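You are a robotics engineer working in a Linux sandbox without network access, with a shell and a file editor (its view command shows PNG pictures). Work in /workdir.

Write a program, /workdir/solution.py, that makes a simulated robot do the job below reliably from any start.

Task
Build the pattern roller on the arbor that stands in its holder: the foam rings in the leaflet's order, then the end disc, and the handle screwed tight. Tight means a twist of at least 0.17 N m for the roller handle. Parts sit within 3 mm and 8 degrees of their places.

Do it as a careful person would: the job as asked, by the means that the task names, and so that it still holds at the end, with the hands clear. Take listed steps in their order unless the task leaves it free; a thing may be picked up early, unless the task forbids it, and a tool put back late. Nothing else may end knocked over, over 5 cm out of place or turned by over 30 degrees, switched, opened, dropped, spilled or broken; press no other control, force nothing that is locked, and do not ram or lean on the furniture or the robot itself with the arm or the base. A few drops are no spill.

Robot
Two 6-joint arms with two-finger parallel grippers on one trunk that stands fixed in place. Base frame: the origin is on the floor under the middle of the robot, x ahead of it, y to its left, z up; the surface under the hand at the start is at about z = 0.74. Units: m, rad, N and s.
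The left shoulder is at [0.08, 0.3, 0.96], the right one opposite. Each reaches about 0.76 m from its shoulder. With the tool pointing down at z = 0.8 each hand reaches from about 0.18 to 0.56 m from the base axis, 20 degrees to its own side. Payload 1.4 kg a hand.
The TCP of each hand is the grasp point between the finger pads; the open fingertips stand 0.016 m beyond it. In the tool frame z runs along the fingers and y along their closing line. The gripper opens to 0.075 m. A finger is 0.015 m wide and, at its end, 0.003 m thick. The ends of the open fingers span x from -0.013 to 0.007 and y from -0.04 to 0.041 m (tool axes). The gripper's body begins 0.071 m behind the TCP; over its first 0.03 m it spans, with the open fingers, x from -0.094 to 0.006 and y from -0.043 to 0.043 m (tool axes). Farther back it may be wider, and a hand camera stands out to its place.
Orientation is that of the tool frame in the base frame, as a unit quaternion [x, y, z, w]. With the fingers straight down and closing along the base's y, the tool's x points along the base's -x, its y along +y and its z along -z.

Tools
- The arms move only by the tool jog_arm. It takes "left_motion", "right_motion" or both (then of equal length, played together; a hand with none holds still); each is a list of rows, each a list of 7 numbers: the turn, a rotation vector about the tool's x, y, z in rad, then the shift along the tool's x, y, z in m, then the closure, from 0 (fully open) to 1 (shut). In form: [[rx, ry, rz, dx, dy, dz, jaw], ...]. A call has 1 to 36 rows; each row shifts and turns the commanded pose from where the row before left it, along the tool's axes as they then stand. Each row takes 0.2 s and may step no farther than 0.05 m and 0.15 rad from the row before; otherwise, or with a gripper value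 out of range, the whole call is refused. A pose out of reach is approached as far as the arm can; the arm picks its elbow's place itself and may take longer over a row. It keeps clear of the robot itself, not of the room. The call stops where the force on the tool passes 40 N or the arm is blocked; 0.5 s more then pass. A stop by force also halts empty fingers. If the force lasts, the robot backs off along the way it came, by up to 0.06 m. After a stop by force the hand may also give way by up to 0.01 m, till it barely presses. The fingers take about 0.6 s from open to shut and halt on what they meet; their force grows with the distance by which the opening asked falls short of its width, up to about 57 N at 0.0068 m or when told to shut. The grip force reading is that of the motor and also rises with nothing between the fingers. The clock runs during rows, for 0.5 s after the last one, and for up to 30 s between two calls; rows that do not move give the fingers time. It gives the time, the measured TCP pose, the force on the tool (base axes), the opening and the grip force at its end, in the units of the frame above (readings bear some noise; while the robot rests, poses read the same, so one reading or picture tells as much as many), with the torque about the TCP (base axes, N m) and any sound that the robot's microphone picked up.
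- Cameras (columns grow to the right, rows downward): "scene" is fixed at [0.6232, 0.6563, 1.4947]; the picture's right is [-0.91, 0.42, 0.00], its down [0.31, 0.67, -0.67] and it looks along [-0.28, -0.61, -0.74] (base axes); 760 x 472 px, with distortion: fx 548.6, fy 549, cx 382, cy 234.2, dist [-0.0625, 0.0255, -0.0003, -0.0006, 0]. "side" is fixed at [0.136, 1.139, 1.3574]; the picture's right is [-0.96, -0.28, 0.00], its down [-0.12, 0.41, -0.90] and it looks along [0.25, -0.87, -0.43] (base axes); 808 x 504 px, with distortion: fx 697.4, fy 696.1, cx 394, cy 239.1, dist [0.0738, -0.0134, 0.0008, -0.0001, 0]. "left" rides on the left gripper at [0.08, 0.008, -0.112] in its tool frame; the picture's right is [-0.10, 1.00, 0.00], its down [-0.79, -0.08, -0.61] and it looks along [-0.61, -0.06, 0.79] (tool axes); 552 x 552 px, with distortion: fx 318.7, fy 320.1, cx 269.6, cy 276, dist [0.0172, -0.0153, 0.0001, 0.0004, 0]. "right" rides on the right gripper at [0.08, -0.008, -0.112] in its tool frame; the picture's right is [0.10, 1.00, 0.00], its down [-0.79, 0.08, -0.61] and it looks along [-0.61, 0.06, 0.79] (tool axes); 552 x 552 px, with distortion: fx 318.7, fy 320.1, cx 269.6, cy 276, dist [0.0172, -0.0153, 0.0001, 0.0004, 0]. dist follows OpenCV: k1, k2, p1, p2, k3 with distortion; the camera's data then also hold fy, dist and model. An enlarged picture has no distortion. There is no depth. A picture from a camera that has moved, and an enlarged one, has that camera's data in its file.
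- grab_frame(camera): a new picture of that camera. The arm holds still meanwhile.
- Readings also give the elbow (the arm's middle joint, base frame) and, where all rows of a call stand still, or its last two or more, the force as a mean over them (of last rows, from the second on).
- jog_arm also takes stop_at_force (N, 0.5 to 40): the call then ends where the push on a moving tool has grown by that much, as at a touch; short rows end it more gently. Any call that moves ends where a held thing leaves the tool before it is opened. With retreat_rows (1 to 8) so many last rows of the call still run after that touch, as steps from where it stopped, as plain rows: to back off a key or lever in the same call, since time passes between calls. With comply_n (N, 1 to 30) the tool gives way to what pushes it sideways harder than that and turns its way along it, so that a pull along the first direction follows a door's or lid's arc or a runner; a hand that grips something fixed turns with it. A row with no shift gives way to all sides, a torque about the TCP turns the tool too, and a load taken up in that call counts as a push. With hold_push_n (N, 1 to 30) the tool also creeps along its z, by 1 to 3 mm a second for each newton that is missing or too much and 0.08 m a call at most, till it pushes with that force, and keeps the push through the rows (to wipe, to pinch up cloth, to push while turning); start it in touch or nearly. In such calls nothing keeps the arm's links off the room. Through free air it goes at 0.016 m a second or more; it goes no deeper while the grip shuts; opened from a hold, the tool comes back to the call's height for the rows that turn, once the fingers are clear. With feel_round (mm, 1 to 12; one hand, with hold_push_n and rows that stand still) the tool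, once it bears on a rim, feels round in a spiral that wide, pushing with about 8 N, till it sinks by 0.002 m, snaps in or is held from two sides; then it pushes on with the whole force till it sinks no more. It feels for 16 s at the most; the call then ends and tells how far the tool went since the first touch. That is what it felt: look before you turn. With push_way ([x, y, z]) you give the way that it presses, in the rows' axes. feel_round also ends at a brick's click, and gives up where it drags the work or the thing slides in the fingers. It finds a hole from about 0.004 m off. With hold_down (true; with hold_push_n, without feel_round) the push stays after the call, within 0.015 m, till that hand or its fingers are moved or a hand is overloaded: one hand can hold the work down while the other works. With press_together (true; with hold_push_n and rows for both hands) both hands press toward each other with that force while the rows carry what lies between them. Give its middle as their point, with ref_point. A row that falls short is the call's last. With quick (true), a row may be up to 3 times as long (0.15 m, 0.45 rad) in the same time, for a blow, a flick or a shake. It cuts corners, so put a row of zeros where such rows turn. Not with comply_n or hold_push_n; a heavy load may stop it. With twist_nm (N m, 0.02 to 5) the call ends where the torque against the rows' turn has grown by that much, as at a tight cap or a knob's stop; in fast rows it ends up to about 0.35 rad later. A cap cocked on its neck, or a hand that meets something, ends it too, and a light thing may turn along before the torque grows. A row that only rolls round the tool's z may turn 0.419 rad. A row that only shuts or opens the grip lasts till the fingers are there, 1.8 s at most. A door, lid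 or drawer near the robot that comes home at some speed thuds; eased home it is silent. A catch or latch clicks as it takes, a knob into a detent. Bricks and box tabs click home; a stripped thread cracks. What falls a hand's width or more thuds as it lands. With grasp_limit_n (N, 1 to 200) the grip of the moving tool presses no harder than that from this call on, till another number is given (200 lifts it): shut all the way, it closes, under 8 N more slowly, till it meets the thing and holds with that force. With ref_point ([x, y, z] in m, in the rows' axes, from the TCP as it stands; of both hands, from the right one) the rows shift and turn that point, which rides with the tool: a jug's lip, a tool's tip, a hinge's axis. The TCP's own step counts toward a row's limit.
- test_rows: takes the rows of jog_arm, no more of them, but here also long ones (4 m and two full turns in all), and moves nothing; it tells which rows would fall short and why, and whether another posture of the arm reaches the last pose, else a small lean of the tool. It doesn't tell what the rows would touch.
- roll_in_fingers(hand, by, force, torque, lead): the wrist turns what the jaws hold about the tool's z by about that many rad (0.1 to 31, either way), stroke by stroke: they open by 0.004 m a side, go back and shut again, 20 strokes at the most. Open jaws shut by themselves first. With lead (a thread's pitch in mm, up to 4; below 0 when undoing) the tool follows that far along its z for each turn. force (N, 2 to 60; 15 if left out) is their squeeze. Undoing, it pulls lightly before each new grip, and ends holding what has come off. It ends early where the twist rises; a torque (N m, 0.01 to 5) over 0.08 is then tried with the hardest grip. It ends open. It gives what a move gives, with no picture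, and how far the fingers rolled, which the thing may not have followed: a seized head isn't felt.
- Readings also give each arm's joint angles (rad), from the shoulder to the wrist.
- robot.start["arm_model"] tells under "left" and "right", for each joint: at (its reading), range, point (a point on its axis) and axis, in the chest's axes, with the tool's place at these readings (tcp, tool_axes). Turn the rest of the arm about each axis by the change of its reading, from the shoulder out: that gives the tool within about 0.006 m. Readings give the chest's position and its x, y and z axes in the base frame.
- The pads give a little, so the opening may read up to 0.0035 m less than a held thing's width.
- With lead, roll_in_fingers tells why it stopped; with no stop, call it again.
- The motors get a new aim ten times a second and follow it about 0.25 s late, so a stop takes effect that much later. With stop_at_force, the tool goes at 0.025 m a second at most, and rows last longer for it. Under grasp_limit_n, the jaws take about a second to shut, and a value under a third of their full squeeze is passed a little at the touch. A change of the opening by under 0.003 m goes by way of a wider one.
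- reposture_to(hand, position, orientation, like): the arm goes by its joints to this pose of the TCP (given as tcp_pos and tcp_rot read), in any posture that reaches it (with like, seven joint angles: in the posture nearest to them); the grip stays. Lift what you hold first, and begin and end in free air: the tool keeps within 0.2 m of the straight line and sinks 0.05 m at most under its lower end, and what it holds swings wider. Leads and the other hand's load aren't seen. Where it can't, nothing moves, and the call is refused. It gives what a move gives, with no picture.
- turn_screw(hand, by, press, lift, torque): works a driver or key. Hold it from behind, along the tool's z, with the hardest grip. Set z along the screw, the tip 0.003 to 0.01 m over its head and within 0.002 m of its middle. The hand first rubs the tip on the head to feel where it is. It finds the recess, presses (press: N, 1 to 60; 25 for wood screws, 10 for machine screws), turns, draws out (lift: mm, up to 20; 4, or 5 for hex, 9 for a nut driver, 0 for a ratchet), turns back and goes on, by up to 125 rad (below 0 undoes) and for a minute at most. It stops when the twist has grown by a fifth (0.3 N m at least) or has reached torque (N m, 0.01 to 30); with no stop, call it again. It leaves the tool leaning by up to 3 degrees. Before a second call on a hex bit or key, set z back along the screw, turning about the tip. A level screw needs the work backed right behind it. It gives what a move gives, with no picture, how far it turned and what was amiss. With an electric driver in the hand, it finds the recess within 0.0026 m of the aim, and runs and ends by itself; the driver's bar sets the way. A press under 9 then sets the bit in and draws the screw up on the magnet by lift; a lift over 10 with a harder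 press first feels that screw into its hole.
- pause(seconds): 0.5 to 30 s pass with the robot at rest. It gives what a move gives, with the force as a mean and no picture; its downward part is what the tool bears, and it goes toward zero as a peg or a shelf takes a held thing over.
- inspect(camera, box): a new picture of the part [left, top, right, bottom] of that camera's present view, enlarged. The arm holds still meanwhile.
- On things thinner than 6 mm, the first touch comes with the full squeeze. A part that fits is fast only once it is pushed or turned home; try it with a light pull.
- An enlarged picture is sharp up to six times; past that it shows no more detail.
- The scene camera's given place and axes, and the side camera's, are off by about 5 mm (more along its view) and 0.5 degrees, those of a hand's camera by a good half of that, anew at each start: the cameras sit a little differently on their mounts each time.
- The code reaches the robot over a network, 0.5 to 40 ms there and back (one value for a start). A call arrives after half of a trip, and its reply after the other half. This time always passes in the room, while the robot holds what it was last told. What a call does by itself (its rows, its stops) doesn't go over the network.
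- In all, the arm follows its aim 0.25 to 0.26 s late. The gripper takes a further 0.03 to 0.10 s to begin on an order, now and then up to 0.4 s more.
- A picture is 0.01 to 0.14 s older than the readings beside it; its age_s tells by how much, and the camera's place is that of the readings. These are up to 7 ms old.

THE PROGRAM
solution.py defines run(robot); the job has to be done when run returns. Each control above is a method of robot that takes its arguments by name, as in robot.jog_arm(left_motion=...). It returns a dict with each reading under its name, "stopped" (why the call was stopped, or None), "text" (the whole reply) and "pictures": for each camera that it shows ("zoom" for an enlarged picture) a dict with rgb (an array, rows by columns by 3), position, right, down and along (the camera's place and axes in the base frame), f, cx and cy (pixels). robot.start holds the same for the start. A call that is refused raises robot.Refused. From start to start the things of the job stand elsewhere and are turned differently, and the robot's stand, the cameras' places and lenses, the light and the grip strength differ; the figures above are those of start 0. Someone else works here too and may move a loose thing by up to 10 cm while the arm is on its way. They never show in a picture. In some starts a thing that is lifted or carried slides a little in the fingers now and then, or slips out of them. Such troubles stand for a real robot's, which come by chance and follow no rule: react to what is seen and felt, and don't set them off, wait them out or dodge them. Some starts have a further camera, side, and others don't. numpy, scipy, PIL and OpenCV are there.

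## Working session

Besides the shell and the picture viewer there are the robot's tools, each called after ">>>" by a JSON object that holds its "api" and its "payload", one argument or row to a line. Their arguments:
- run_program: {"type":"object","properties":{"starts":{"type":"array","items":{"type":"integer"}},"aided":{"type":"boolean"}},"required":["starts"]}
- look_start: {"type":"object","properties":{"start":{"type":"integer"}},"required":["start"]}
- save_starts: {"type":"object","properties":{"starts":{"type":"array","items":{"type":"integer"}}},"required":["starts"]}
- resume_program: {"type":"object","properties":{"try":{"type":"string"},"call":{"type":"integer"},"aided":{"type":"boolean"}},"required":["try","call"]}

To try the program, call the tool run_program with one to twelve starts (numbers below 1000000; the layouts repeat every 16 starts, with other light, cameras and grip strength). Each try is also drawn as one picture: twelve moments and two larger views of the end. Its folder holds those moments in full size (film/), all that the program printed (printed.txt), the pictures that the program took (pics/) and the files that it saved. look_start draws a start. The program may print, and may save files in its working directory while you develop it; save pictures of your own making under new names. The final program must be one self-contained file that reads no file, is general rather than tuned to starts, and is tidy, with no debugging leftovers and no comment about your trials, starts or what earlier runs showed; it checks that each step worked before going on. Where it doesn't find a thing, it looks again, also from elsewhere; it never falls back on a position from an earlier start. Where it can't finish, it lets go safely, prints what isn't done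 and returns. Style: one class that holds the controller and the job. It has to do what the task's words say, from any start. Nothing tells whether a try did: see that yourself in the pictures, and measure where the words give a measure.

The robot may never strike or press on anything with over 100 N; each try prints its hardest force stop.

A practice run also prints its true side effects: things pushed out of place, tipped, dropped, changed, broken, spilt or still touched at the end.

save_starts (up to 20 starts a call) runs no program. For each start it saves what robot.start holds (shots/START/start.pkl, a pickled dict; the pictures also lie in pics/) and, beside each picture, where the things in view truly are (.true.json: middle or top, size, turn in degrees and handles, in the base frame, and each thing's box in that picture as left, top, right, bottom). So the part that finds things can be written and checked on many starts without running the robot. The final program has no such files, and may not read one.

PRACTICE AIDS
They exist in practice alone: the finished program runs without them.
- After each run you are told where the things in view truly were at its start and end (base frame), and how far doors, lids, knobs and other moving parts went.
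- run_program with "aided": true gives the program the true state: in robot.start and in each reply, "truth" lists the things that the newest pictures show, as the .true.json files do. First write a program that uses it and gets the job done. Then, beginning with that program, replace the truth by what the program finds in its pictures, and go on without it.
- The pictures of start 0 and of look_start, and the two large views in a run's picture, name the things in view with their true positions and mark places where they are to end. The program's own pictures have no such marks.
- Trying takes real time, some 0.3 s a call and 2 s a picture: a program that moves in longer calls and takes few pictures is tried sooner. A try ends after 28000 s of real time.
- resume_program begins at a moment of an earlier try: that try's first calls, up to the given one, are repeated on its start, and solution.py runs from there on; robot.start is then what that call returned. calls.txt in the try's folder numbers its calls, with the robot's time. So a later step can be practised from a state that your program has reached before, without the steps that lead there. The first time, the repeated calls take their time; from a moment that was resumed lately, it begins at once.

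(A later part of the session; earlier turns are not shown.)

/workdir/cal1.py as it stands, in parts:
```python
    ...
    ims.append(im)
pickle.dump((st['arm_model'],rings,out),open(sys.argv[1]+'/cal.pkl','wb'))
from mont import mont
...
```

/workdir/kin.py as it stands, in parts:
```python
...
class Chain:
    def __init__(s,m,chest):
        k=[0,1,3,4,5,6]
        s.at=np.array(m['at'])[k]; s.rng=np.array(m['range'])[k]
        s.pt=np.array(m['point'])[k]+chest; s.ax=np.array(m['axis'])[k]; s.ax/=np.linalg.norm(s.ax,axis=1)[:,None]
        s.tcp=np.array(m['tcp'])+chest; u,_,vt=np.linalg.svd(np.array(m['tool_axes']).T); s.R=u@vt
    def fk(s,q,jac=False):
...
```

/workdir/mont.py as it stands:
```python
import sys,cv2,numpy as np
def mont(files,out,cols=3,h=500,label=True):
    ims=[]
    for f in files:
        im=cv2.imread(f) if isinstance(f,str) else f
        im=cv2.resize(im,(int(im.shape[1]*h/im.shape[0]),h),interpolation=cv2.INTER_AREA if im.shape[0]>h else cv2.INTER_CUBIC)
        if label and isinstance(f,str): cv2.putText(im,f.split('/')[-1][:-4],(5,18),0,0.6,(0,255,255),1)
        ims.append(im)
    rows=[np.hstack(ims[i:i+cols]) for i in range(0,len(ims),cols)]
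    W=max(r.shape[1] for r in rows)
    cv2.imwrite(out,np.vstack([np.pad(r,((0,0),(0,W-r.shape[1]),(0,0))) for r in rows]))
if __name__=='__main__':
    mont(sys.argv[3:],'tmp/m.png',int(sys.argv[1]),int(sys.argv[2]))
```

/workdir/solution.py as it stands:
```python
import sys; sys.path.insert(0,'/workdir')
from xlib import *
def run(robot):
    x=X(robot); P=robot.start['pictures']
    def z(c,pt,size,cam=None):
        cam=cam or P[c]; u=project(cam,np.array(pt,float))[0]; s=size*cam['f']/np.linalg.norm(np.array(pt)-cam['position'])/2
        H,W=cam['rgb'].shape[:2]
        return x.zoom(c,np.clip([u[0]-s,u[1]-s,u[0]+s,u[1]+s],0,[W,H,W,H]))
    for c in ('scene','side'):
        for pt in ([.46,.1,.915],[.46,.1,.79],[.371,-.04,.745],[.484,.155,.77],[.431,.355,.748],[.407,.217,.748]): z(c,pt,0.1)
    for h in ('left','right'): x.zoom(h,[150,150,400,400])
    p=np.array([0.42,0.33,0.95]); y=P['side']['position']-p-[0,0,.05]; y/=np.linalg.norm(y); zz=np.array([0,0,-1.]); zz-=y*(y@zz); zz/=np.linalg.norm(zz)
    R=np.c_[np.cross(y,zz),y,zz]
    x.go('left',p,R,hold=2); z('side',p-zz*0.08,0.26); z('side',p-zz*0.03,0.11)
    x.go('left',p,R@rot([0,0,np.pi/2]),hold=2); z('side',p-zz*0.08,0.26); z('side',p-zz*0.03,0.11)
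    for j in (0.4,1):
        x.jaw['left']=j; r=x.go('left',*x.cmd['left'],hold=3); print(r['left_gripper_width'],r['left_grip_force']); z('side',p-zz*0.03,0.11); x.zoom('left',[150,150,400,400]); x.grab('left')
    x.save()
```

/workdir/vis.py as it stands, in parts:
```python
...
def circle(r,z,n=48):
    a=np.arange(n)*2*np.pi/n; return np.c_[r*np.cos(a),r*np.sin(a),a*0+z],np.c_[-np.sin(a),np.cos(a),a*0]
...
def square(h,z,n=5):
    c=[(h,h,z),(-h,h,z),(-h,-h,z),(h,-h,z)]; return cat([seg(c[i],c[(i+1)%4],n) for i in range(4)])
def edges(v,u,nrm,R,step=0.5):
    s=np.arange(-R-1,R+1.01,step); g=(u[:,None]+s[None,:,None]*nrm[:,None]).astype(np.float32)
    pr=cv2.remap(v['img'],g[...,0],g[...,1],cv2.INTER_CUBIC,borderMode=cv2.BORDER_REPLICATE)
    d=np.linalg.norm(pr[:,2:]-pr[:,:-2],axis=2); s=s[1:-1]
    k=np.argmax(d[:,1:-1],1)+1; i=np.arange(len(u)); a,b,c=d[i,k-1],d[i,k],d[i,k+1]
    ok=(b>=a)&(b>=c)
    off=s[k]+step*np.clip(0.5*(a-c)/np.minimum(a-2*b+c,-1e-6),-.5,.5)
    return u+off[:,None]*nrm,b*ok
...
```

View /workdir/tmp/m.png

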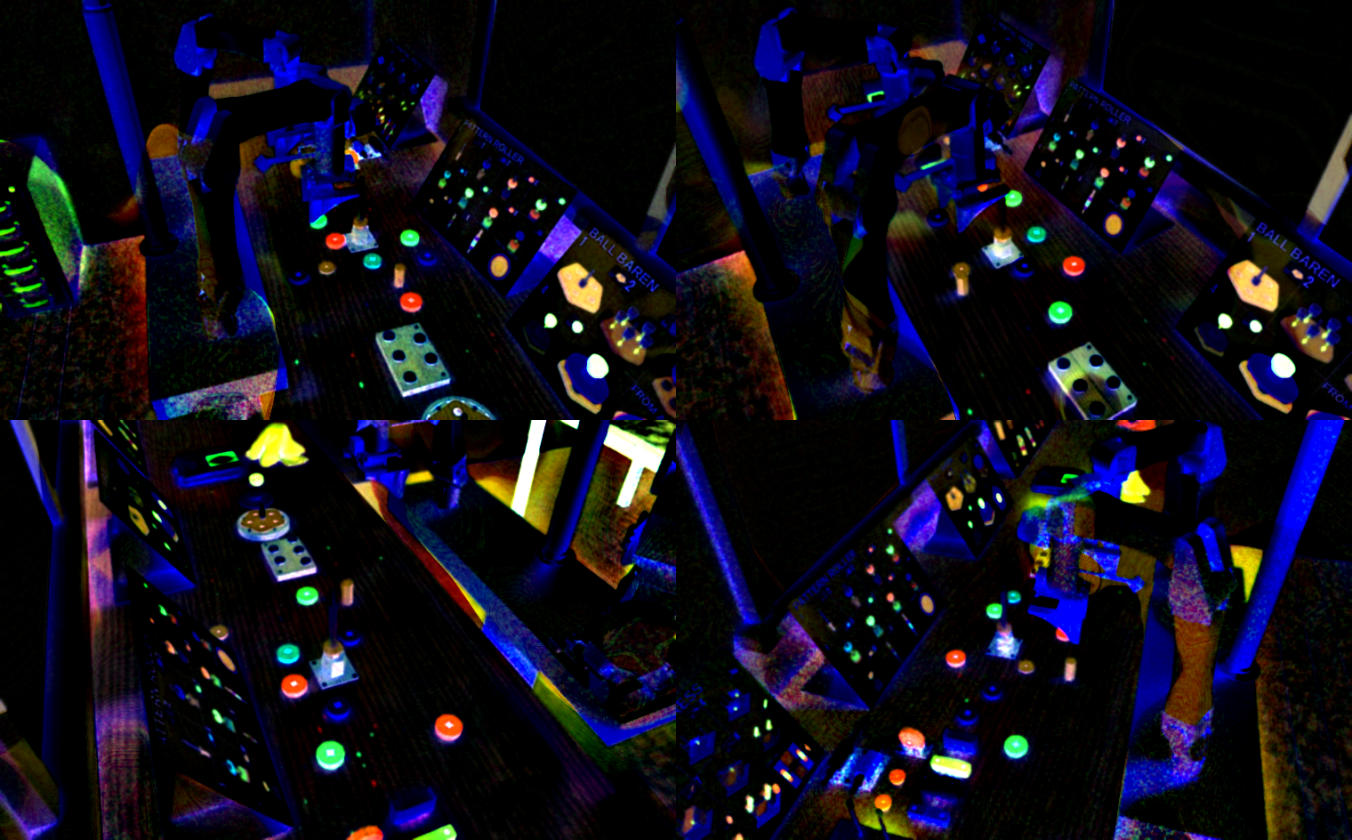

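```bash
cd /workdir; mkdir -p src; cat > src/a_head.py <<'EOF'
"""Builds the pattern roller: seven foam rings, the end disc and the handle, screwed tight.

One Kalman filter holds the errors of the arms and cameras and the pose of every part. It is fed by
fitting the parts' edges to pictures. Poses are 4 x 4 matrices; a small change of a pose is six
numbers, the turn and then the shift. A part's frame lies in the middle of its underside.
"""
import itertools
from types import SimpleNamespace as Record

import cv2
import numpy as np
from numpy.linalg import inv, norm, solve
from scipy.spatial import ConvexHull
from scipy.spatial.transform import Rotation

HANDS = ("left", "right")
JOINTS = [0, 1, 3, 4, 5, 6]
UP = np.array([0.0, 0.0, 1.0])
TABLE = 0.74

LEAFLET = ("dotted", "ribbed", "diamond", "striped", "diamond", "ribbed", "dotted")
HUES = {"dotted": (189, 24, 0.35), "ribbed": (46, 13, 0.58), "diamond": (334, 22, 0.35), "striped": (262, 24, 0.3)}
RING_HEIGHT, DISC_HEIGHT, HANDLE_HEIGHT = 0.016, 0.010, 0.060
FLANGE, SHAFT_TOP, STUD_TOP = 0.071, 0.182, 0.208
PITCH = 0.00125


def turn(vector):
    return Rotation.from_rotvec(vector).as_matrix()


def frame(position=(0, 0, 0), rotation=np.eye(3)):
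    position = np.asarray(position, float)
    pose = np.zeros(np.broadcast_shapes(position.shape[:-1], rotation.shape[:-2]) + (4, 4))
    pose[..., :3, :3], pose[..., :3, 3], pose[..., 3, 3] = rotation, position, 1
    return pose


def upright(position, yaw):
    return frame(position, turn(np.multiply.outer(yaw, UP)))


def nudge(pose, change):
    return frame(pose[..., :3, 3] + change[..., 3:], turn(change[..., :3]) @ pose[..., :3, :3])


def shifted(pose, shift):
    return frame(pose[..., :3, 3] + shift, pose[..., :3, :3])


def difference(pose, base):
    """The change that nudges base into pose."""
    rotation = pose[..., :3, :3] @ np.swapaxes(base[..., :3, :3], -1, -2)
    return np.concatenate([Rotation.from_matrix(rotation).as_rotvec(), pose[..., :3, 3] - base[..., :3, 3]], -1)


def carry(pose, points):
    return points @ np.swapaxes(pose[..., :3, :3], -1, -2) + pose[..., None, :3, 3]


def unit(vectors):
    return vectors / np.maximum(norm(vectors, axis=-1, keepdims=True), 1e-12)


def wrap(angle, period=2 * np.pi):
    return (angle + period / 2) % period - period / 2


def lathe(sides, *profile, phase=0.0):
    """Corners of regular polygons round z, one for each (half width, height) of the profile."""
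    angles = (np.arange(sides) + 0.5) * 2 * np.pi / sides + phase
    grow = 1 / np.cos(np.pi / sides) if sides < 12 else 1.001
    return np.array([[r * grow * np.cos(a), r * grow * np.sin(a), z] for r, z in profile for a in angles])


def edge_samples(start, end, face_a, face_b):
    """Rows of point, direction and the normals of the two faces, about one for each millimetre."""
    count = max(1, round(norm(end - start) / 0.001))
    return [np.r_[start + (end - start) * (i + 0.5) / count, unit(end - start), face_a, face_b] for i in range(count)]


def shape(solids, hole=None, core=(), keep=None):
    """A model made of convex solids. core: points that show its colour; keep: picks the edges to use."""
    planes, balls, rows = [], [], []
    for corners in solids:
        hull = ConvexHull(corners)
        planes.append(np.unique(hull.equations.round(7), axis=0))
        balls.append(np.r_[corners.mean(0), norm(corners - corners.mean(0), axis=1).max()])
        for a, k in np.ndindex(hull.neighbors.shape):
            b = hull.neighbors[a, k]
            if a < b and hull.equations[a, :3] @ hull.equations[b, :3] < 0.9999:
                ends = corners[np.delete(hull.simplices[a], k)]
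                rows += edge_samples(*ends, hull.equations[a, :3], hull.equations[b, :3])
    for rim, face in hole or ():
        for start, end in zip(rim, np.roll(rim, 1, 0)):
            rows += edge_samples(start, end, face, face)
    rows = np.array(rows)
    return Record(planes=planes, balls=np.array(balls), edges=rows[keep(rows)] if keep else rows,
                  core=np.array(core, float).reshape(-1, 3))


def part_shapes():
    ring = shape([lathe(48, (0.0225, 0), (0.0225, RING_HEIGHT))],
                 [(lathe(4, (0.00725, RING_HEIGHT)), UP), (lathe(4, (0.00725, 0)), -UP)],
                 lathe(16, (0.018, 0.011)), lambda rows: abs(rows[:, 5]) < 0.5)
    return {
        **dict.fromkeys(HUES, ring),
        "disc": shape([lathe(48, (0.02, 0), (0.02, DISC_HEIGHT))],
                      [(lathe(36, (0.0045, DISC_HEIGHT)), UP), (lathe(36, (0.0045, 0)), -UP)],
                      lathe(16, (0.015, 0.006))),
        "handle": shape([lathe(6, (0.01, 0), (0.012, 0.002), (0.012, 0.058), (0.01, HANDLE_HEIGHT))],
                        [(lathe(36, (0.004, 0)), -UP)], lathe(6, (0.007, 0.008), (0.007, 0.03), (0.007, 0.052))),
        "holder": shape([lathe(4, (0.04, 0), (0.04, 0.006)), lathe(6, (0.022, 0.006), (0.022, 0.048)),
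                         lathe(6, (0.012, 0.048), (0.012, 0.066)), lathe(48, (0.02, 0.066), (0.02, FLANGE))],
                        core=np.r_[lathe(4, (0.026, 0.006)), lathe(12, (0.035, 0.006))]),
        "arbor": shape([lathe(4, (0.007, FLANGE), (0.007, SHAFT_TOP - 0.003), (0.004, SHAFT_TOP)),
                        lathe(24, (0.0039, SHAFT_TOP), (0.0039, STUD_TOP - 0.002), (0.0028, STUD_TOP))]),
    }


def finger_shape(side):
    """One finger in the tool's axes, with its pad in the plane y = 0."""
    cuts = [np.array([[x, side * y, z] for x in (back, 0.006) for y in (inner, outer)])
            for z, back, inner, outer in ((0.016, -0.009, 0, 0.003), (-0.013, -0.034, 0.0005, 0.008),
                                          (-0.068, -0.082, 0.003, 0.032))]
    return shape([np.r_[cuts[0], cuts[1]], np.r_[cuts[1], cuts[2]]], keep=lambda rows: rows[:, 2] > -0.012)


EOF
cat > src/b_est.py <<'EOF'
class RollerBuilder:
    """The controller and the job."""

    def __init__(self, robot):
        self.robot = robot
        self.random = np.random.default_rng(0)
        self.shapes = part_shapes()
        self.x, self.cov, self.slots = np.zeros(0), np.zeros((0, 0)), {}
        self.things, self.arms = {}, {}
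        self.lenses = {name: self.lens(picture) for name, picture in robot.start["pictures"].items()}
        self.fixed_cameras = [name for name in ("scene", "side") if name in self.lenses]
        for name in self.fixed_cameras:
            self.add_state(name, [0.012] * 3 + [0.008] * 3)
        for hand in HANDS:
            self.add_arm(hand)
        for name in ("holder", "arbor", "disc", "handle"):
            self.add_thing(name, name, self.shapes[name])
        for number, kind in enumerate(LEAFLET):
            self.add_thing(f"{kind} ring {LEAFLET[:number].count(kind) + 1}", kind, self.shapes[kind])

    # ----- what is known: the filter -----

    def add_state(self, name, spread):
        self.slots[name] = np.arange(len(self.x), len(self.x) + len(spread))
        self.x = np.r_[self.x, np.zeros(len(spread))]
        self.cov = np.diag(np.r_[np.diag(self.cov), np.square(spread)])

    def add_thing(self, name, kind, model, parent=None, pose=None):
        self.things[name] = Record(kind=kind, shape=model, parent=parent, pose=pose)
        self.add_state(name, np.zeros(6))

    def add_arm(self, hand):
        start = self.robot.start
        model = start["arm_model"][hand]
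        chest = frame(start["chest position"], np.array(start["chest axes"], float).T)
        tool = chest @ frame(model["tcp"], Rotation.from_matrix(np.array(model["tool_axes"]).T).as_matrix())
        angles = np.array(model["at"])[JOINTS]
        self.arms[hand] = Record(
            zero=angles, limits=np.array(model["range"])[JOINTS], tool=tool,
            points=carry(chest, np.array(model["point"])[JOINTS]),
            axes=unit(np.array(model["axis"])[JOINTS] @ chest[:3, :3].T),
            mount=inv(tool) @ self.lenses[hand].pose, q=angles, aim=angles, jaw=0.0,
            width=start[hand + "_gripper_width"], held=None)
        self.add_state(hand + " offsets", [0.015, 0.03, 0.03, 0.05, 0.05, 0.05])
        self.add_state(hand + " sag", [0, 0.04, 0.04, 0.03, 0.03, 0])
        self.add_state(hand + " slack", SLACK)
        self.add_state(hand + " base", [0.01] * 3 + [0.012] * 3)
        self.add_state(hand + " eye", [0.007] * 3 + [0.004] * 3)
        for side in (-1, 1):
            self.add_thing(f"{hand} finger {side}", "finger", finger_shape(side), hand,
                           frame([0, side * self.arms[hand].width / 2, 0]))
        self.arms[hand].body = self.body_of(self.arms[hand])

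    def links(self, hand, q):
        """For joint angles (or many sets of them): how each link has moved since the start."""
        arm = self.arms[hand]
        q = np.asarray(q)
        rotations = turn(((q - arm.zero)[..., None] * arm.axes).reshape(-1, 3)).reshape(q.shape + (3, 3))
        steps = frame(arm.points - (rotations @ arm.points[..., None])[..., 0], rotations)
        for joint in range(1, 6):
            steps[..., joint, :, :] = steps[..., joint - 1, :, :] @ steps[..., joint, :, :]
        return steps

    def forward(self, hand, q):
        """The tool's pose as the motors reckon it, and its change per joint angle."""
        arm, links = self.arms[hand], self.links(hand, q)
        tool = links[..., 5, :, :] @ arm.tool
        axes = (links[..., :3, :3] @ arm.axes[..., None])[..., 0]
        points = (links[..., :3, :3] @ arm.points[..., None])[..., 0] + links[..., :3, 3]
        return tool, np.swapaxes(np.concatenate([axes, np.cross(axes, tool[..., None, :3, 3] - points)], -1), -1, -2)

    def tool(self, hand, q=None, x=None):
        """The tool's true pose at the joint readings q."""
        q = self.arms[hand].q if q is None else q
        x = self.x if x is None else x
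        offsets, sag, slack, base = (x[..., self.slots[f"{hand} {name}"]] for name in ("offsets", "sag", "slack", "base"))
        levers = self.forward(hand, q)[1][..., 5, :]
        foot = frame(self.arms[hand].points[0])
        return nudge(foot, base) @ inv(foot) @ self.forward(hand, q + offsets + slack + sag * levers)[0]

    def pose(self, name, x=None):
        x = self.x if x is None else x
        if name is None:
            return np.eye(4)
        if name in HANDS:
            return self.tool(name, x=x)
        thing = self.things[name]
        return self.pose(thing.parent, x) @ nudge(thing.pose, x[..., self.slots[name]])

    def relative(self, name, base, x=None):
        return inv(self.pose(base, x)) @ self.pose(name, x)

    def eye(self, camera, x=None):
        x = self.x if x is None else x
        if camera in HANDS:
            return self.tool(camera, x=x) @ nudge(self.arms[camera].mount, x[..., self.slots[camera + " eye"]])
        return nudge(self.lenses[camera].pose, x[..., self.slots[camera]])

    def linearise(self, function, x=None):
        """A pose that depends on the state, and its change per state variable."""
        x = self.x if x is None else x
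        poses = function(x + 1e-6 * np.eye(len(x) + 1, len(x), -1))
        return poses[0], difference(poses[1:], poses[0]).T / 1e-6

    def doubt(self, name, base):
        slope = self.linearise(lambda x: self.relative(name, base, x))[1]
        return np.sqrt(np.abs(np.diag(slope @ self.cov @ slope.T)))

    def correct(self, function, seen, weight, pull=np.zeros(6)):
        """Kalman update: the pose function(x) was seen as given, with this information matrix."""
        x = self.x
        for _ in range(3):
            pose, slope = self.linearise(function, x)
            gain = self.cov @ slope.T @ inv(np.eye(6) + weight @ slope @ self.cov @ slope.T)
            x = self.x + gain @ (weight @ (difference(seen, pose) + slope @ (x - self.x)) + pull)
        cov = self.cov - gain @ weight @ slope @ self.cov
        self.x, self.cov = x, (cov + cov.T) / 2

    def loosen(self, name, spread):
        slot = self.slots[name]
        self.cov[slot, slot] += np.square(spread)

    def assume(self, name, parent, pose, spread=np.zeros(6)):
        """Drops what was known of a thing and takes it to be at this pose (None: unknown)."""
        thing, slot = self.things[name], self.slots[name]
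        thing.parent, thing.pose = parent, pose
        self.x[slot], self.cov[slot], self.cov[:, slot] = 0, 0, 0
        self.loosen(name, spread)

    def hand_over(self, name, parent):
        """From now on the thing moves with this parent."""
        pose, slope = self.linearise(lambda x: self.relative(name, parent, x))
        change = np.eye(len(self.x))
        change[self.slots[name]] = slope
        cov = change @ self.cov @ change.T
        self.assume(name, parent, pose)
        self.cov = cov

    def known(self):
        return [name for name, thing in self.things.items() if thing.pose is not None]

    @staticmethod
    def body_of(arm):
        """Balls that cover the arm at its start: the link of each, its middle and its radius."""
        shoulder, elbow, wrist = arm.points[1:4]
        bend = elbow + 0.25 * (wrist - elbow) + 0.04 * unit(np.cross(wrist - elbow, arm.axes[2]))
        rows = [[1, *point, 0.04] for point in np.linspace(shoulder, elbow, 8)]
        rows += [[2, *point, 0.04] for point in np.r_[[elbow], np.linspace(bend, wrist, 7)]]
        rows += [[3, *point, 0.04] for point in (arm.points[4], (wrist + arm.points[4]) / 2)]
        hand = [[-0.044, 0, z, 0.034] for z in (-0.185, -0.15, -0.115)]
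        hand += [[x, y, -0.08, 0.017] for x in np.linspace(-0.08, -0.008, 4) for y in np.linspace(-0.05, 0.05, 5)]
        hand += [[x, arm.mount[1, 3], -0.122, 0.009] for x in np.linspace(-0.005, 0.065, 6)]
        hand += [[0.088, arm.mount[1, 3], -0.122, 0.018]]
        hand = np.array(hand)
        return np.r_[rows, np.c_[np.full(len(hand), 5), carry(arm.tool, hand[:, :3]), hand[:, 3]]]

    def body(self, hand, q):
        """The middles of the arm's balls at the joint readings q."""
        arm = self.arms[hand]
        links = self.links(hand, q)
        links[..., 5, :, :] = self.tool(hand, q) @ inv(arm.tool)
        links = links[..., arm.body[:, 0].astype(int), :, :]
        return (links[..., :3, :3] @ arm.body[:, 1:4, None])[..., 0] + links[..., :3, 3]

EOF
cat > src/c_see.py <<'EOF'
    # ----- seeing -----

    @staticmethod
    def lens(picture):
        axes = np.array([picture["right"], picture["down"], picture["along"]], float).T
        return Record(pose=frame(picture["position"], Rotation.from_matrix(axes).as_matrix()), f=picture["f"],
                      centre=np.array([picture["cx"], picture["cy"]]) - 0.5,
                      size=np.array(picture["rgb"].shape[1::-1]))

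    @staticmethod
    def project(lens, points):
        return lens.f * points[..., :2] / np.maximum(points[..., 2:], 0.005) + lens.centre

    def develop(self, camera, picture):
        """A view: the picture without distortion, with its camera's data."""
        view = self.lens(picture)
        view.camera, view.rgb, view.cache = camera, np.ascontiguousarray(picture["rgb"]), {}
        if picture.get("dist") is not None:
            ideal = np.array([[view.f, 0, view.centre[0]], [0, view.f, view.centre[1]], [0, 0, 1]])
            real = ideal + np.diag([0, picture["fy"] - view.f, 0])
            maps = cv2.initUndistortRectifyMap(real, np.array(picture["dist"], float), None, ideal,
                                               view.size.tolist(), cv2.CV_32FC1)
            view.rgb = cv2.remap(view.rgb, *maps, cv2.INTER_CUBIC, borderMode=cv2.BORDER_REPLICATE)
        if camera in HANDS:
            arm = self.arms[camera]
            tool, slope = self.forward(camera, arm.q)
            arm.q = arm.q + solve(slope.T @ slope + 1e-5 * np.eye(6), slope.T @ difference(view.pose @ inv(arm.mount), tool))
        return view

    def look(self, camera, points=None, margin=0.03):
        """A new view, enlarged round the points if any are given."""
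        lens = self.lenses[camera]
        if points is not None:
            local = carry(inv(self.eye(camera)), np.atleast_2d(points))
            pixels, reach = self.project(lens, local), margin * lens.f / np.maximum(local[:, 2:], 0.05)
            low, high = (pixels - reach).min(0), (pixels + reach).max(0)
            size = lens.size * max(1 / 6, *((high - low) / lens.size))
            if size[0] < 0.9 * lens.size[0]:
                low = np.clip((low + high - size) / 2, 0, lens.size - size)
                reply = self.robot.inspect(camera=camera, box=[int(round(v)) for v in np.r_[low, low + size]])
                return self.develop(camera, reply["pictures"]["zoom"])
        return self.develop(camera, self.robot.grab_frame(camera=camera)["pictures"][camera])

    @staticmethod
    def colour(view, kind):
        """How much each pixel looks like this kind of thing, from 0 to 1."""
        if "hsv" not in view.cache:
            smooth = cv2.GaussianBlur(view.rgb.astype(np.float32), (0, 0), 1.2)
            small = cv2.resize(view.rgb, None, fx=0.125, fy=0.125, interpolation=cv2.INTER_AREA)
            around = cv2.resize(cv2.medianBlur(small, 25).astype(np.float32), view.size.tolist())
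            view.cache["hsv"] = cv2.cvtColor(smooth / 255, cv2.COLOR_RGB2HSV)
            view.cache["contrast"] = np.log((smooth + 4) / (around + 4))
        if kind not in view.cache:
            hue, saturation, value = cv2.split(view.cache["hsv"])
            red, green, blue = cv2.split(view.cache["contrast"])
            if kind in HUES:
                middle, width, least = HUES[kind]
                tests = [(width - abs(wrap(hue - middle, 360))) / 5, (saturation - least) / 0.08, (value - 0.05) / 0.04]
            elif kind == "holder":
                tests = [(-green - 0.35) / 0.3, (red - green - 0.03) / 0.08, (28 - abs(wrap(hue - 12, 360))) / 5]
            else:
                tests = [(red - blue - 0.06) / 0.1, (red - green - 0.01) / 0.04, (15 - abs(hue - 29)) / 4, (green + 1.3) / 0.3]
            view.cache[kind] = np.clip(np.min(tests, 0), 0, 1)
        return view.cache[kind]

    @staticmethod
    def slopes(view, level):
        """The colour gradients of the view, shrunk 2 ** level times, and the least that counts as an edge."""
        if level not in view.cache:
            image = np.sqrt(view.rgb.astype(np.float32) + 10)
            for _ in range(level):
                image = cv2.pyrDown(image)
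            image = cv2.GaussianBlur(image, (0, 0), 0.3 if level else 0.7)
            across, down = cv2.Scharr(image, -1, 1, 0) / 32, cv2.Scharr(image, -1, 0, 1) / 32
            grain = np.median(np.sqrt((across[::3, ::3] ** 2 + down[::3, ::3] ** 2).sum(2)))
            view.cache[level] = across, down, float(np.clip(2 * grain, 0.04, 0.14))
        return view.cache[level]

    @staticmethod
    def edge_strength(across, down, normal_x, normal_y):
        along_normal = norm(across * normal_x + down * normal_y, axis=-1)
        return np.maximum(along_normal - 1.5 * norm(down * normal_x - across * normal_y, axis=-1), 0), along_normal

    def edge_maps(self, view, level):
        """For twelve directions, how near each pixel is to an edge of that direction."""
        if ("edges", level) not in view.cache:
            across, down, least = self.slopes(view, level)
            maps = []
            for angle in np.arange(12, dtype=np.float32) * np.float32(np.pi / 12):
                strength = self.edge_strength(across, down, np.cos(angle), np.sin(angle))[0]
                maps.append(cv2.GaussianBlur(strength / (strength + 2 * least), (0, 0), 0.7))
            view.cache["edges", level] = np.pad(maps, ((0, 0), (1, 1), (1, 1)))
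        return view.cache["edges", level]

    def screens(self, camera, name):
        """All else that may hide a thing from the camera, in the camera's frame."""
        back = inv(self.eye(camera))
        solids = [(back @ self.pose(other), self.things[other].shape, -0.0005) for other in self.known() if other != name]
        balls = np.vstack([np.c_[carry(back, self.body(hand, arm.q)), arm.body[:, 4]] for hand, arm in self.arms.items()])
        return solids, balls[norm(balls[:, :3], axis=1) > balls[:, 3] + 0.01]

    @staticmethod
    def hidden(points, solids, balls):
        """Which points, given in the camera's frame, lie behind one of the solids or balls."""
        def crossed(middles, radii):
            along = np.clip(unit(points) @ middles.T, 0, norm(points, axis=1, keepdims=True))
            return (middles ** 2).sum(1) - 2 * along * (unit(points) @ middles.T) + along ** 2 < radii ** 2

        result = crossed(balls[:, :3], balls[:, 3]).any(1)
        if solids:
            bounds = np.vstack([np.c_[carry(pose, model.balls[:, :3]), model.balls[:, 3]] for pose, model, _ in solids])
            pieces = [(pose, planes, shrink) for pose, model, shrink in solids for planes in model.planes]
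            for pose, planes, shrink in itertools.compress(pieces, crossed(bounds[:, :3], bounds[:, 3]).any(0)):
                normals = planes[:, :3] @ pose[:3, :3].T
                at_camera, rise = planes[:, 3] + shrink - normals @ pose[:3, 3], points @ normals.T
                share = -at_camera / np.where(abs(rise) < 1e-12, 1e-12, rise)
                result |= np.where(rise < 0, share, 0).max(1) < np.minimum(np.where(rise < 0, 1, share).min(1), 1)
        return result

    def outline(self, view, model, pose, screens, count):
        """Samples of a model's visible edges: pixels, normals, and pixel motion per change of the pose."""
        sight = -pose[:3, 3] @ pose[:3, :3] - model.edges[:, :3]
        face_a, face_b = model.edges[:, 6:9], model.edges[:, 9:]
        front_a, front_b = (face_a * sight).sum(1) > 0, (face_b * sight).sum(1) > 0
        rows = model.edges[(front_a ^ front_b) | (front_a & ((face_a * face_b).sum(1) < 0.8))]
        points = carry(pose, rows[:, :3])
        pixels = self.project(view, points)
        chosen = np.flatnonzero(((pixels > 3) & (pixels < view.size - 4)).all(1))
        chosen = chosen[~self.hidden(points[chosen], screens[0] + [(pose, model, 0.0001)], screens[1])]
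        share = len(chosen) / max(len(rows), 1)
        chosen = chosen[np.linspace(0, len(chosen) - 1, min(count, len(chosen))).astype(int)]
        points, pixels = points[chosen], pixels[chosen]
        by_shift = view.f / points[:, 2, None, None] * (np.eye(2, 3) - points[:, :2, None] / points[:, 2, None, None] * UP)
        motion = np.concatenate([np.cross((points - pose[:3, 3])[:, None], by_shift), by_shift], 2)
        along = unit((by_shift @ (rows[chosen, 3:6] @ pose[:3, :3].T)[..., None])[..., 0])
        return Record(pixels=pixels, normals=along[:, ::-1] * [1, -1], motion=motion, share=share)

    def core_pixels(self, view, model, pose, screens):
        points = carry(pose, model.core)
        pixels = self.project(view, points)
        return pixels[((pixels > 0) & (pixels < view.size - 1)).all(1) & ~self.hidden(points, *screens)]

    def edges_near(self, view, line, level, reach):
        """The offsets along each sample's normal at which edges lie, and how clear they are."""
        across, down, least = self.slopes(view, level)
        steps = np.arange(-reach - 1, reach + 2)
        grid = (line.pixels[:, None] / 2 ** level + steps[:, None] * line.normals[:, None]).astype(np.float32)
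        strength, size = self.edge_strength(*(cv2.remap(image, grid, None, cv2.INTER_CUBIC) for image in (across, down)),
                                            line.normals[:, None, :1], line.normals[:, None, 1:])
        before, here, after, strength = size[:, :-2], size[:, 1:-1], size[:, 2:], strength[:, 1:-1]
        offsets = steps[1:-1] + np.clip(0.5 * (after - before) / np.maximum(2 * here - before - after, 1e-9), -0.5, 0.5)
        clear = ((here > before) & (here >= after)) * strength ** 2 / (strength ** 2 + least ** 2)
        return offsets, clear * np.sqrt(here / (here.max(1, keepdims=True) + 1e-9))

    def guesses(self, view, thing, pose, spread, screens, level):
        """The few poses within the spread at which the outline matches the picture best."""
        scale, maps = 2 ** level, self.edge_maps(view, level)
        line = self.outline(view, thing.shape, pose, screens, 100)
        drift = line.motion.mean(0)
        roam = drift @ spread @ drift.T + 0.25 * scale ** 2 * np.eye(2)
        by_pixel = spread @ drift.T @ inv(roam)
        values, vectors = np.linalg.eigh(spread - by_pixel @ drift @ spread)
        root = vectors * np.sqrt(np.maximum(values, 0))
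        warp = np.einsum("ni,nij->nj", line.normals, line.motion) @ root / np.sqrt(len(line.pixels)) / scale
        _, sizes, ways = np.linalg.svd(warp, full_matrices=False)
        counts = np.minimum((2.4 * sizes[:3]).astype(int), (5, 2, 1))
        reach = np.minimum(3.5 * np.sqrt(np.diag(roam)) / scale, 60).astype(int)
        steps = np.mgrid[-reach[0]:reach[0] + 1, -reach[1]:reach[1] + 1].reshape(2, -1).T
        odd = ((steps @ inv(roam)) * steps).sum(1) * scale ** 2
        found = []
        for mix in itertools.product(*(np.arange(-n, n + 1) * 2.5 / (n + 0.5) for n in counts)):
            trial = nudge(pose, root @ ways[:3].T @ mix)
            line = self.outline(view, thing.shape, trial, screens, 100)
            if len(line.pixels) < 12:
                continue
            bins = np.round(np.arctan2(line.normals[:, 1], line.normals[:, 0]) * 12 / np.pi).astype(int) % 12
            at = np.clip(np.round(line.pixels / scale).astype(int) + 1 + steps[:, None], 0, np.array(maps.shape[:0:-1]) - 1)
            score = maps[bins, at[..., 1], at[..., 0]].mean(1) - 0.003 * (odd + np.dot(mix, mix))
            core = self.core_pixels(view, thing.shape, trial, screens)
            if len(core):
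                at = np.clip(core.astype(int) + scale * steps[:, None], 0, view.size - 1)
                score += (0.2 if thing.kind in HUES else 0.05) * self.colour(view, thing.kind)[at[..., 1], at[..., 0]].mean(1)
            for _ in range(2):
                best = score.argmax()
                found.append((score[best], nudge(trial, by_pixel @ steps[best] * scale)))
                score[norm(steps - steps[best], axis=1) < 2.5] = -1
        found.sort(key=lambda item: -item[0])
        return [trial for score, trial in found[:4] if score > found[0][0] - 0.08]

    def refine(self, view, thing, pose, expected, spread, screens, top):
        """Pulls the outline onto the picture's edges, from coarse to fine."""
        trust = inv(spread)
        for level in [top, *range(top, -1, -1), 0]:
            line = self.outline(view, thing.shape, pose, screens, 260)
            if len(line.pixels) < 12:
                return None
            offsets, clear = self.edges_near(view, line, level, 3)
            slope = np.einsum("ni,nij->nj", line.normals, line.motion) / 2 ** level
            density = min(1.0, 0.0005 * view.f / pose[2, 3] / 2 ** level) * 2.0
            away, change, rows = difference(pose, expected), np.zeros(6), np.arange(len(slope))
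            for width in (2.0, 1.4, 1.0, 0.8, 0.8):
                match = clear * np.exp(-0.5 * ((offsets - (slope @ change)[:, None]) / width) ** 2)
                best = match.argmax(1)
                weighted = slope.T * match[rows, best] * density
                weight, pull = weighted @ slope, weighted @ offsets[rows, best]
                change = solve(weight + trust, pull - trust @ away)
            pose = nudge(pose, change)
        core = self.core_pixels(view, thing.shape, pose, screens).astype(int)
        return Record(pose=pose, weight=weight, pull=pull - weight @ change, match=match.max(1).mean(),
                      odd=(away + change) @ trust @ (away + change), share=line.share,
                      colour=self.colour(view, thing.kind)[core[:, 1], core[:, 0]].mean() if len(core) else 1.0)

    def fit(self, view, name):
        """The best match of a thing near where it is expected, or None if too little of it is in view."""
        thing = self.things[name]
        pose, slope = self.linearise(lambda x: inv(self.eye(view.camera, x)) @ self.pose(name, x))
        spread = 1.5 * slope @ self.cov @ slope.T + np.diag([0.002] * 3 + [0.0004] * 3) ** 2
        screens = self.screens(view.camera, name)
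        if pose[2, 3] < 0.02 or len(self.outline(view, thing.shape, pose, screens, 100).pixels) < 25:
            return None
        distance = norm(carry(pose, thing.shape.balls[:, :3]), axis=1).min()
        level = int(np.clip(round(np.log2(0.0008 * view.f / distance)), 0, 3))
        fits = [self.refine(view, thing, guess, pose, spread, screens, level)
                for guess in self.guesses(view, thing, pose, spread, screens, level)]
        return max(filter(None, fits), key=lambda fit: fit.match - 0.004 * fit.odd, default=None)

    def convincing(self, name, fit):
        kind = self.things[name].kind
        return fit.match > 0.4 and fit.odd < 40 and fit.colour > (0.5 if kind in HUES else 0)

    def accept(self, view, name, fit):
        floor = np.diag([0.001] * 3 + [0.0001] * 3) ** 2
        soften = inv(np.eye(6) + fit.weight @ floor)
        self.correct(lambda x: inv(self.eye(view.camera, x)) @ self.pose(name, x), fit.pose,
                     soften @ fit.weight, soften @ fit.pull)

    def observe(self, view, name):
        """Updates the filter from a view. True: seen; False: not where it should be; None: out of sight."""
        fit = self.fit(view, name)
        if fit and self.convincing(name, fit):
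            self.accept(view, name, fit)
            return True
        return False if fit and fit.share > 0.6 else None

    def from_above(self, view, image, height):
        """An image of the view laid on a level plane, cell by cell of the table's grid."""
        points = carry(inv(self.eye(view.camera)), (GRID + (TABLE + height) * UP).reshape(-1, 3))
        pixels = self.project(view, points).reshape(GRID.shape[:2] + (2,))
        return cv2.remap(image, np.clip(pixels, -9, 9999).astype(np.float32), None, cv2.INTER_LINEAR)

    def blobs(self, view, kind, count):
        """The places on the table that show most of this kind's colour."""
        height, size = {"holder": (0.015, 0.025), "handle": (0.03, 0.01), "disc": (0.007, 0.012)}.get(kind, (0.012, 0.014))
        plan = self.from_above(view, self.colour(view, kind), height)
        score = cv2.GaussianBlur(plan, (0, 0), size / CELL) - cv2.GaussianBlur(plan, (0, 0), 2.2 * size / CELL)
        peaks = (score == cv2.dilate(score, np.ones((9, 9)))) & (score > 0.1)
        return GRID[peaks][np.argsort(-score[peaks])][:count] + TABLE * UP

    def search(self, view, name):
        """Looks for a thing anywhere on the table."""
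        kind, found = self.things[name].kind, []
        self.assume(name, None, None)
        taken = [self.pose(other)[:3, 3] for other in self.known() if self.things[other].parent is None]
        reach = 0.01 if kind == "holder" else 0.005
        yaws = {"holder": np.arange(6) / 6, "disc": [0], "handle": [0, 1 / 6]}.get(kind, np.arange(3) / 6)
        spread = [0.001, 0.001, 0.001 if kind == "disc" else 0.15, reach, reach, 0.0003]
        places = [place for place in self.blobs(view, kind, 40) if all(norm(place - other) > 0.025 for other in taken)
                  and (kind == "holder" or norm(place - self.pose("holder")[:3, 3]) < 0.5)]
        for place, yaw in itertools.product(places[:8], yaws):
            self.assume(name, None, upright(place, yaw * np.pi), spread)
            fit = self.fit(view, name)
            if fit and fit.share > 0.5 and fit.match > 0.55 and fit.colour > 0.5:
                found.append((fit.match, self.things[name].pose, fit))
        if not found:
            self.assume(name, None, None)
            return False
        _, pose, fit = max(found, key=lambda item: item[0])
        self.assume(name, None, pose, np.multiply(spread, [1, 1, 5, 10, 10, 1]))
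        fit.pull = np.zeros(6)
        self.accept(view, name, fit)
        return True

EOF
cat > build.py <<'EOF'
import glob,sys
src=''.join(open(f).read() for f in sorted(glob.glob('/workdir/src/*.py')))
open('/workdir/core.py','w').write(src)
if len(sys.argv)>1:
    if sys.argv[1]=='final': open('/workdir/solution.py','w').write(src)
    else: open('/workdir/solution.py','w').write(src+'\n\n'+open('/workdir/dev.py').read()+'\n\n'+(open(sys.argv[1]).read() if sys.argv[1]!='dev' else ''))
EOF
python3 - <<'EOF'
s=open('/workdir/src/a_head.py').read()
s=s.replace("PITCH = 0.00125\n","""PITCH = 0.00125

SLACK = np.array([0.002, 0.0015, 0.0015, 0.0025, 0.003, 0.0035])

CELL = 0.004
GRID = np.stack(np.meshgrid(np.arange(0.05, 0.9, CELL), np.arange(-0.9, 0.9, CELL), [0.0], indexing="ij"), -1)[:, :, 0]
""")
open('/workdir/src/a_head.py','w').write(s)
EOF
cat > draw.py <<'EOF'
import numpy as np,cv2
def overlay(b,view,name,pose,im=None,k=1):
    if im is None: im=cv2.resize(view.rgb[...,::-1],None,fx=k,fy=k,interpolation=cv2.INTER_CUBIC)
    line=b.outline(view,b.things[name].shape,pose,b.screens(view.camera,name),260)
    if len(line.pixels)==0: return im,line
    off,cl=b.edges_near(view,line,0,3); m=(cl*np.exp(-.5*(off/.8)**2)).max(1)
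    for p,w in zip(line.pixels,m): cv2.circle(im,tuple(np.round(((p+.5)*k-.5)).astype(int).tolist()),1 if view.f*k/pose[2,3]>3500 else 0,(0,255,0) if w>.35 else (0,0,255),-1)
    return im,line
def crop(b,view,name,fit,size=260,text=''):
    line=b.outline(view,b.things[name].shape,fit.pose,b.screens(view.camera,name),260)
    lo,hi=line.pixels.min(0),line.pixels.max(0); s=max(hi-lo)*1.25; k=size/s; o=(lo+hi)/2-s/2
    im=cv2.warpAffine(view.rgb[...,::-1],np.array([[k,0,-o[0]*k],[0,k,-o[1]*k]]),(size,size),flags=cv2.INTER_CUBIC)
    im=np.clip((im/255.)**0.75*280,0,255).astype(np.uint8)
    off,cl=b.edges_near(view,line,0,3); m=(cl*np.exp(-.5*(off/.8)**2)).max(1)
    for p,w in zip(line.pixels,m): cv2.circle(im,tuple(np.round((p-o)*k).astype(int).tolist()),1 if size>300 else 0,(0,255,0) if w>.35 else (0,0,255),-1)
    cv2.putText(im,f'{text} m{fit.match:.2f} c{fit.colour:.1f} o{fit.odd:.0f} s{fit.share:.1f}',(2,12),0,0.42,(0,255,255),1)
    return im
EOF
cat > t_scene.py <<'EOF'
from core import *
import pickle,json,time,sys,draw
from mont import mont
np.set_printoptions(precision=1,suppress=True,linewidth=200)
ims=[]
for s in map(int,sys.argv[1:]):
    st=pickle.load(open(f'shots/{s}/start.pkl','rb')); t0=time.time()
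    b=RollerBuilder(Record(start=st)); v=b.develop('scene',st['pictures']['scene']); T=json.load(open(f'shots/{s}/pics/000_scene.true.json'))['things']; out=[]
    for n in ['holder']+[n for n in b.things if 'ring' in n]+['disc','handle']:
        if not b.search(v,n):
            out.append(n[:4]+' MISS')
            if n=='holder': break
            continue
        if n=='holder': b.assume('arbor','holder',np.eye(4),[.004,.004,.01,.0003,.0003,.0002])
        f=b.fit(v,n); p=b.pose(n); k={'holder':'arbor','handle':'roller handle'}.get(n,b.things[n].kind)
        e=min([norm(p[:2,3]-t['centre'][:2]) for t in T if k in t['name']]); out.append(f'{n[:4]} {f.match:.2f} {e*1e3:.0f}')
        if n in('holder','disc','handle') or n[-1]=='1': ims.append(draw.crop(b,v,n,f,220))
    print(s,' | '.join(out),'%.1fs'%(time.time()-t0))
mont(ims[:21],'tmp/m.png',7,220)
EOF
export OMP_NUM_THREADS=1 OPENBLAS_NUM_THREADS=1; python3 build.py; python3 t_scene.py 0 1 2 3 4 5 6 7 8 9 10 11 12 13 14 15
```

```text
0 hold 0.57 7 | dott 0.90 5 | ribb 0.93 8 | diam 0.90 5 | stri 0.78 8 | diam 0.89 6 | ribb 0.86 6 | dott 0.88 6 | disc 0.61 7 | hand 0.66 4 9.8s
1 hold 0.57 6 | dott 0.93 7 | ribb 0.93 6 | diam 0.93 5 | stri 0.79 8 | diam 0.88 7 | ribb 0.84 6 | dott 0.91 6 | disc 0.78 8 | hand MISS 6.7s
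2 hold MISS 6.0s
3 hold MISS 3.3s
4 hold 0.58 5 | dott 0.86 1 | ribb 0.92 6 | diam 0.86 4 | stri 0.81 7 | diam 0.80 10 | ribb MISS | dott 0.85 7 | disc 0.66 2 | hand 0.64 5 7.8s
5 hold 0.57 4 | dott 0.93 3 | ribb 0.92 2 | diam 0.89 3 | stri 0.75 8 | diam 0.86 8 | ribb 0.83 9 | dott 0.77 9 | disc 0.72 8 | hand 0.60 7 6.8s
6 hold 0.57 5 | dott 0.91 5 | ribb 0.92 7 | diam 0.93 4 | stri 0.84 6 | diam 0.89 5 | ribb MISS | dott 0.88 4 | disc 0.58 5 | hand 0.59 4 8.3s
7 hold 0.61 9 | dott 0.88 7 | ribb 0.93 10 | diam 0.92 7 | stri 0.84 11 | diam 0.73 13 | ribb MISS | dott 0.87 11 | disc MISS | hand 0.61 9 6.6s
8 hold MISS 5.4s
9 hold 0.64 6 | dott 0.87 8 | ribb 0.91 6 | diam 0.89 7 | stri 0.76 7 | diam 0.86 6 | ribb 0.89 6 | dott 0.82 6 | disc MISS | hand MISS 7.6s
10 hold 0.56 4 | dott 0.90 2 | ribb 0.92 4 | diam 0.91 4 | stri MISS | diam 0.87 4 | ribb 0.91 5 | dott 0.85 5 | disc 0.67 4 | hand MISS 8.0s
11 hold 0.66 6 | dott 0.91 3 | ribb 0.91 5 | diam 0.91 4 | stri MISS | diam 0.89 5 | ribb 0.91 5 | dott 0.88 5 | disc 0.56 5 | hand 0.60 3 12.4s
12 hold 0.60 9 | dott 0.89 9 | ribb 0.88 9 | diam 0.87 8 | stri 0.74 10 | diam 0.80 9 | ribb MISS | dott 0.87 9 | disc 0.58 9 | hand 0.56 9 12.2s
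13 hold 0.58 4 | dott 0.90 2 | ribb 0.93 3 | diam 0.92 4 | stri 0.82 5 | diam 0.91 2 | ribb 0.70 6 | dott 0.75 5 | disc 0.55 6 | hand MISS 8.3s
14 hold 0.63 8 | dott 0.91 5 | ribb 0.90 10 | diam 0.89 7 | stri 0.76 9 | diam 0.87 8 | ribb 0.85 8 | dott 0.87 10 | disc 0.64 7 | hand 0.70 8 7.4s
15 hold 0.56 1 | dott 0.92 4 | ribb 0.88 3 | diam 0.89 3 | stri 0.80 3 | diam 0.89 4 | ribb 0.87 2 | dott 0.77 4 | disc 0.68 3 | hand MISS 7.7s
```

View /workdir/tmp/m.png

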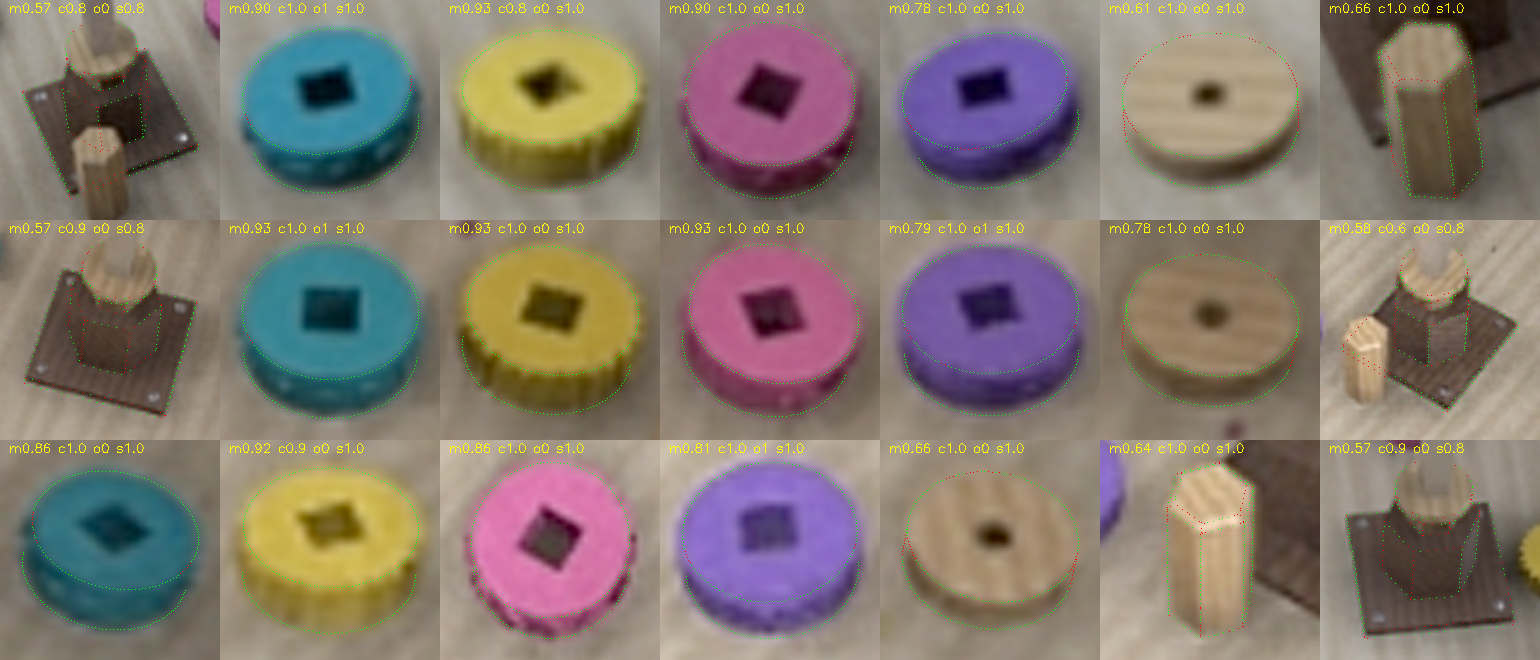

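```bash
cd /workdir; sed -i 's/rows += edge_samples(start, end, face, face)/rows += edge_samples(start, end, face, face \/ 2)/' src/a_head.py
cat > t_geo.py <<'EOF'
from core import *
import pickle,json,time,sys,draw
from mont import mont
np.set_printoptions(precision=1,suppress=True,linewidth=200)
L=pickle.load(open('runs/004_start0/log.pkl','rb')); st=L[0][2]
b=RollerBuilder(Record(start=st)); v=b.develop('scene',st['pictures']['scene'])
N=['holder']+[n for n in b.things if 'ring' in n]+['disc','handle']
for n in N:
    print(n,b.search(v,n),end=' ')
    if n=='holder': b.assume('arbor','holder',np.eye(4),[.004,.004,.01,.0003,.0003,.0002])
for c in ('side','left','right'):
    v=b.develop(c,st['pictures'][c]); print(c,[b.observe(v,n) for n in N])
Z=[(c,r['pictures']['zoom']) for k,c,r in L if k=='zoom']; ims=[]
def near(p): return min([n for n in N if 'ring' in n],key=lambda n:norm(b.pose(n)[:2,3]-p))
for i,n in [(1,'holder'),(7,'holder'),(0,'arbor'),(6,'arbor'),(2,'disc'),(9,'handle'),(4,near([.431,.355])),(11,near([.407,.217])),(12,'left finger -1'),(12,'left finger 1'),(13,'right finger -1'),(13,'right finger 1')]:
    v=b.develop(*Z[i]); f=b.fit(v,n); b.accept(v,n,f); ims.append(draw.crop(b,v,n,f,390,n))
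mont(ims,'tmp/m.png',4,390)
for n in N: p=b.pose(n); print(n,p[:3,3]*1e3,'%.1f'%np.degrees(np.arctan2(p[1,0],p[0,0])),b.doubt(n,None)*1e3)
for h in HANDS: print(b.x[b.slots[h+' eye']]*1e3,b.x[b.slots[h+' offsets']]*1e3)
EOF
python3 build.py; python3 t_geo.py
```

```text
holder True dotted ring 1 True ribbed ring 1 True diamond ring 1 True striped ring 1 True diamond ring 2 True ribbed ring 2 True dotted ring 2 True disc True handle True side [True, True, True, True, True, True, True, True, True, True]
left [True, True, None, True, True, True, True, True, True, True]
right [None, None, True, None, None, None, None, True, None, None]
holder [464.2 103.7 740.1] 90.7 [0.7 0.8 5.5 5.5 4.7 0.2]
dotted ring 1 [433.1 357.5 739.6] 16.7 [0.9 0.9 7.8 4.9 4.7 0.2]
ribbed ring 1 [ 317.1 -182.8  740.1] 10.9 [ 1.   1.  17.3  6.4  4.7  0.3]
diamond ring 1 [410.7 219.4 740.1] 38.8 [0.8 0.9 8.8 5.2 4.7 0.2]
striped ring 1 [ 608.6 -123.4  739.9] -3.4 [ 1.   1.  83.8  6.2  4.9  0.3]
diamond ring 2 [360.   62.2 740.1] 17.5 [ 1.   1.  42.1  5.6  4.7  0.2]
ribbed ring 2 [334.6 308.8 740. ] -12.5 [ 1.   1.  32.   5.   4.7  0.2]
dotted ring 2 [526.3  -5.6 740. ] -6.6 [ 1.   1.  40.8  5.8  4.8  0.2]
disc [375.7 -36.9 740. ] 0.0 [0.9 0.9 4.8 5.9 4.7 0.2]
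handle [487.5 158.1 740.1] 59.0 [0.9 0.8 5.8 5.3 4.7 0.2]
[ 10.6   2.5 -21.8   6.    7.4  -1.9] [  1.2 -14.3 -11.6 -40.3 -17.4 -41.7]
[-12.   14.1 -32.   -6.2  -4.7   6.3] [ -5.6  -4.1  -5.1 -38.6 -36.1  30.3]
```

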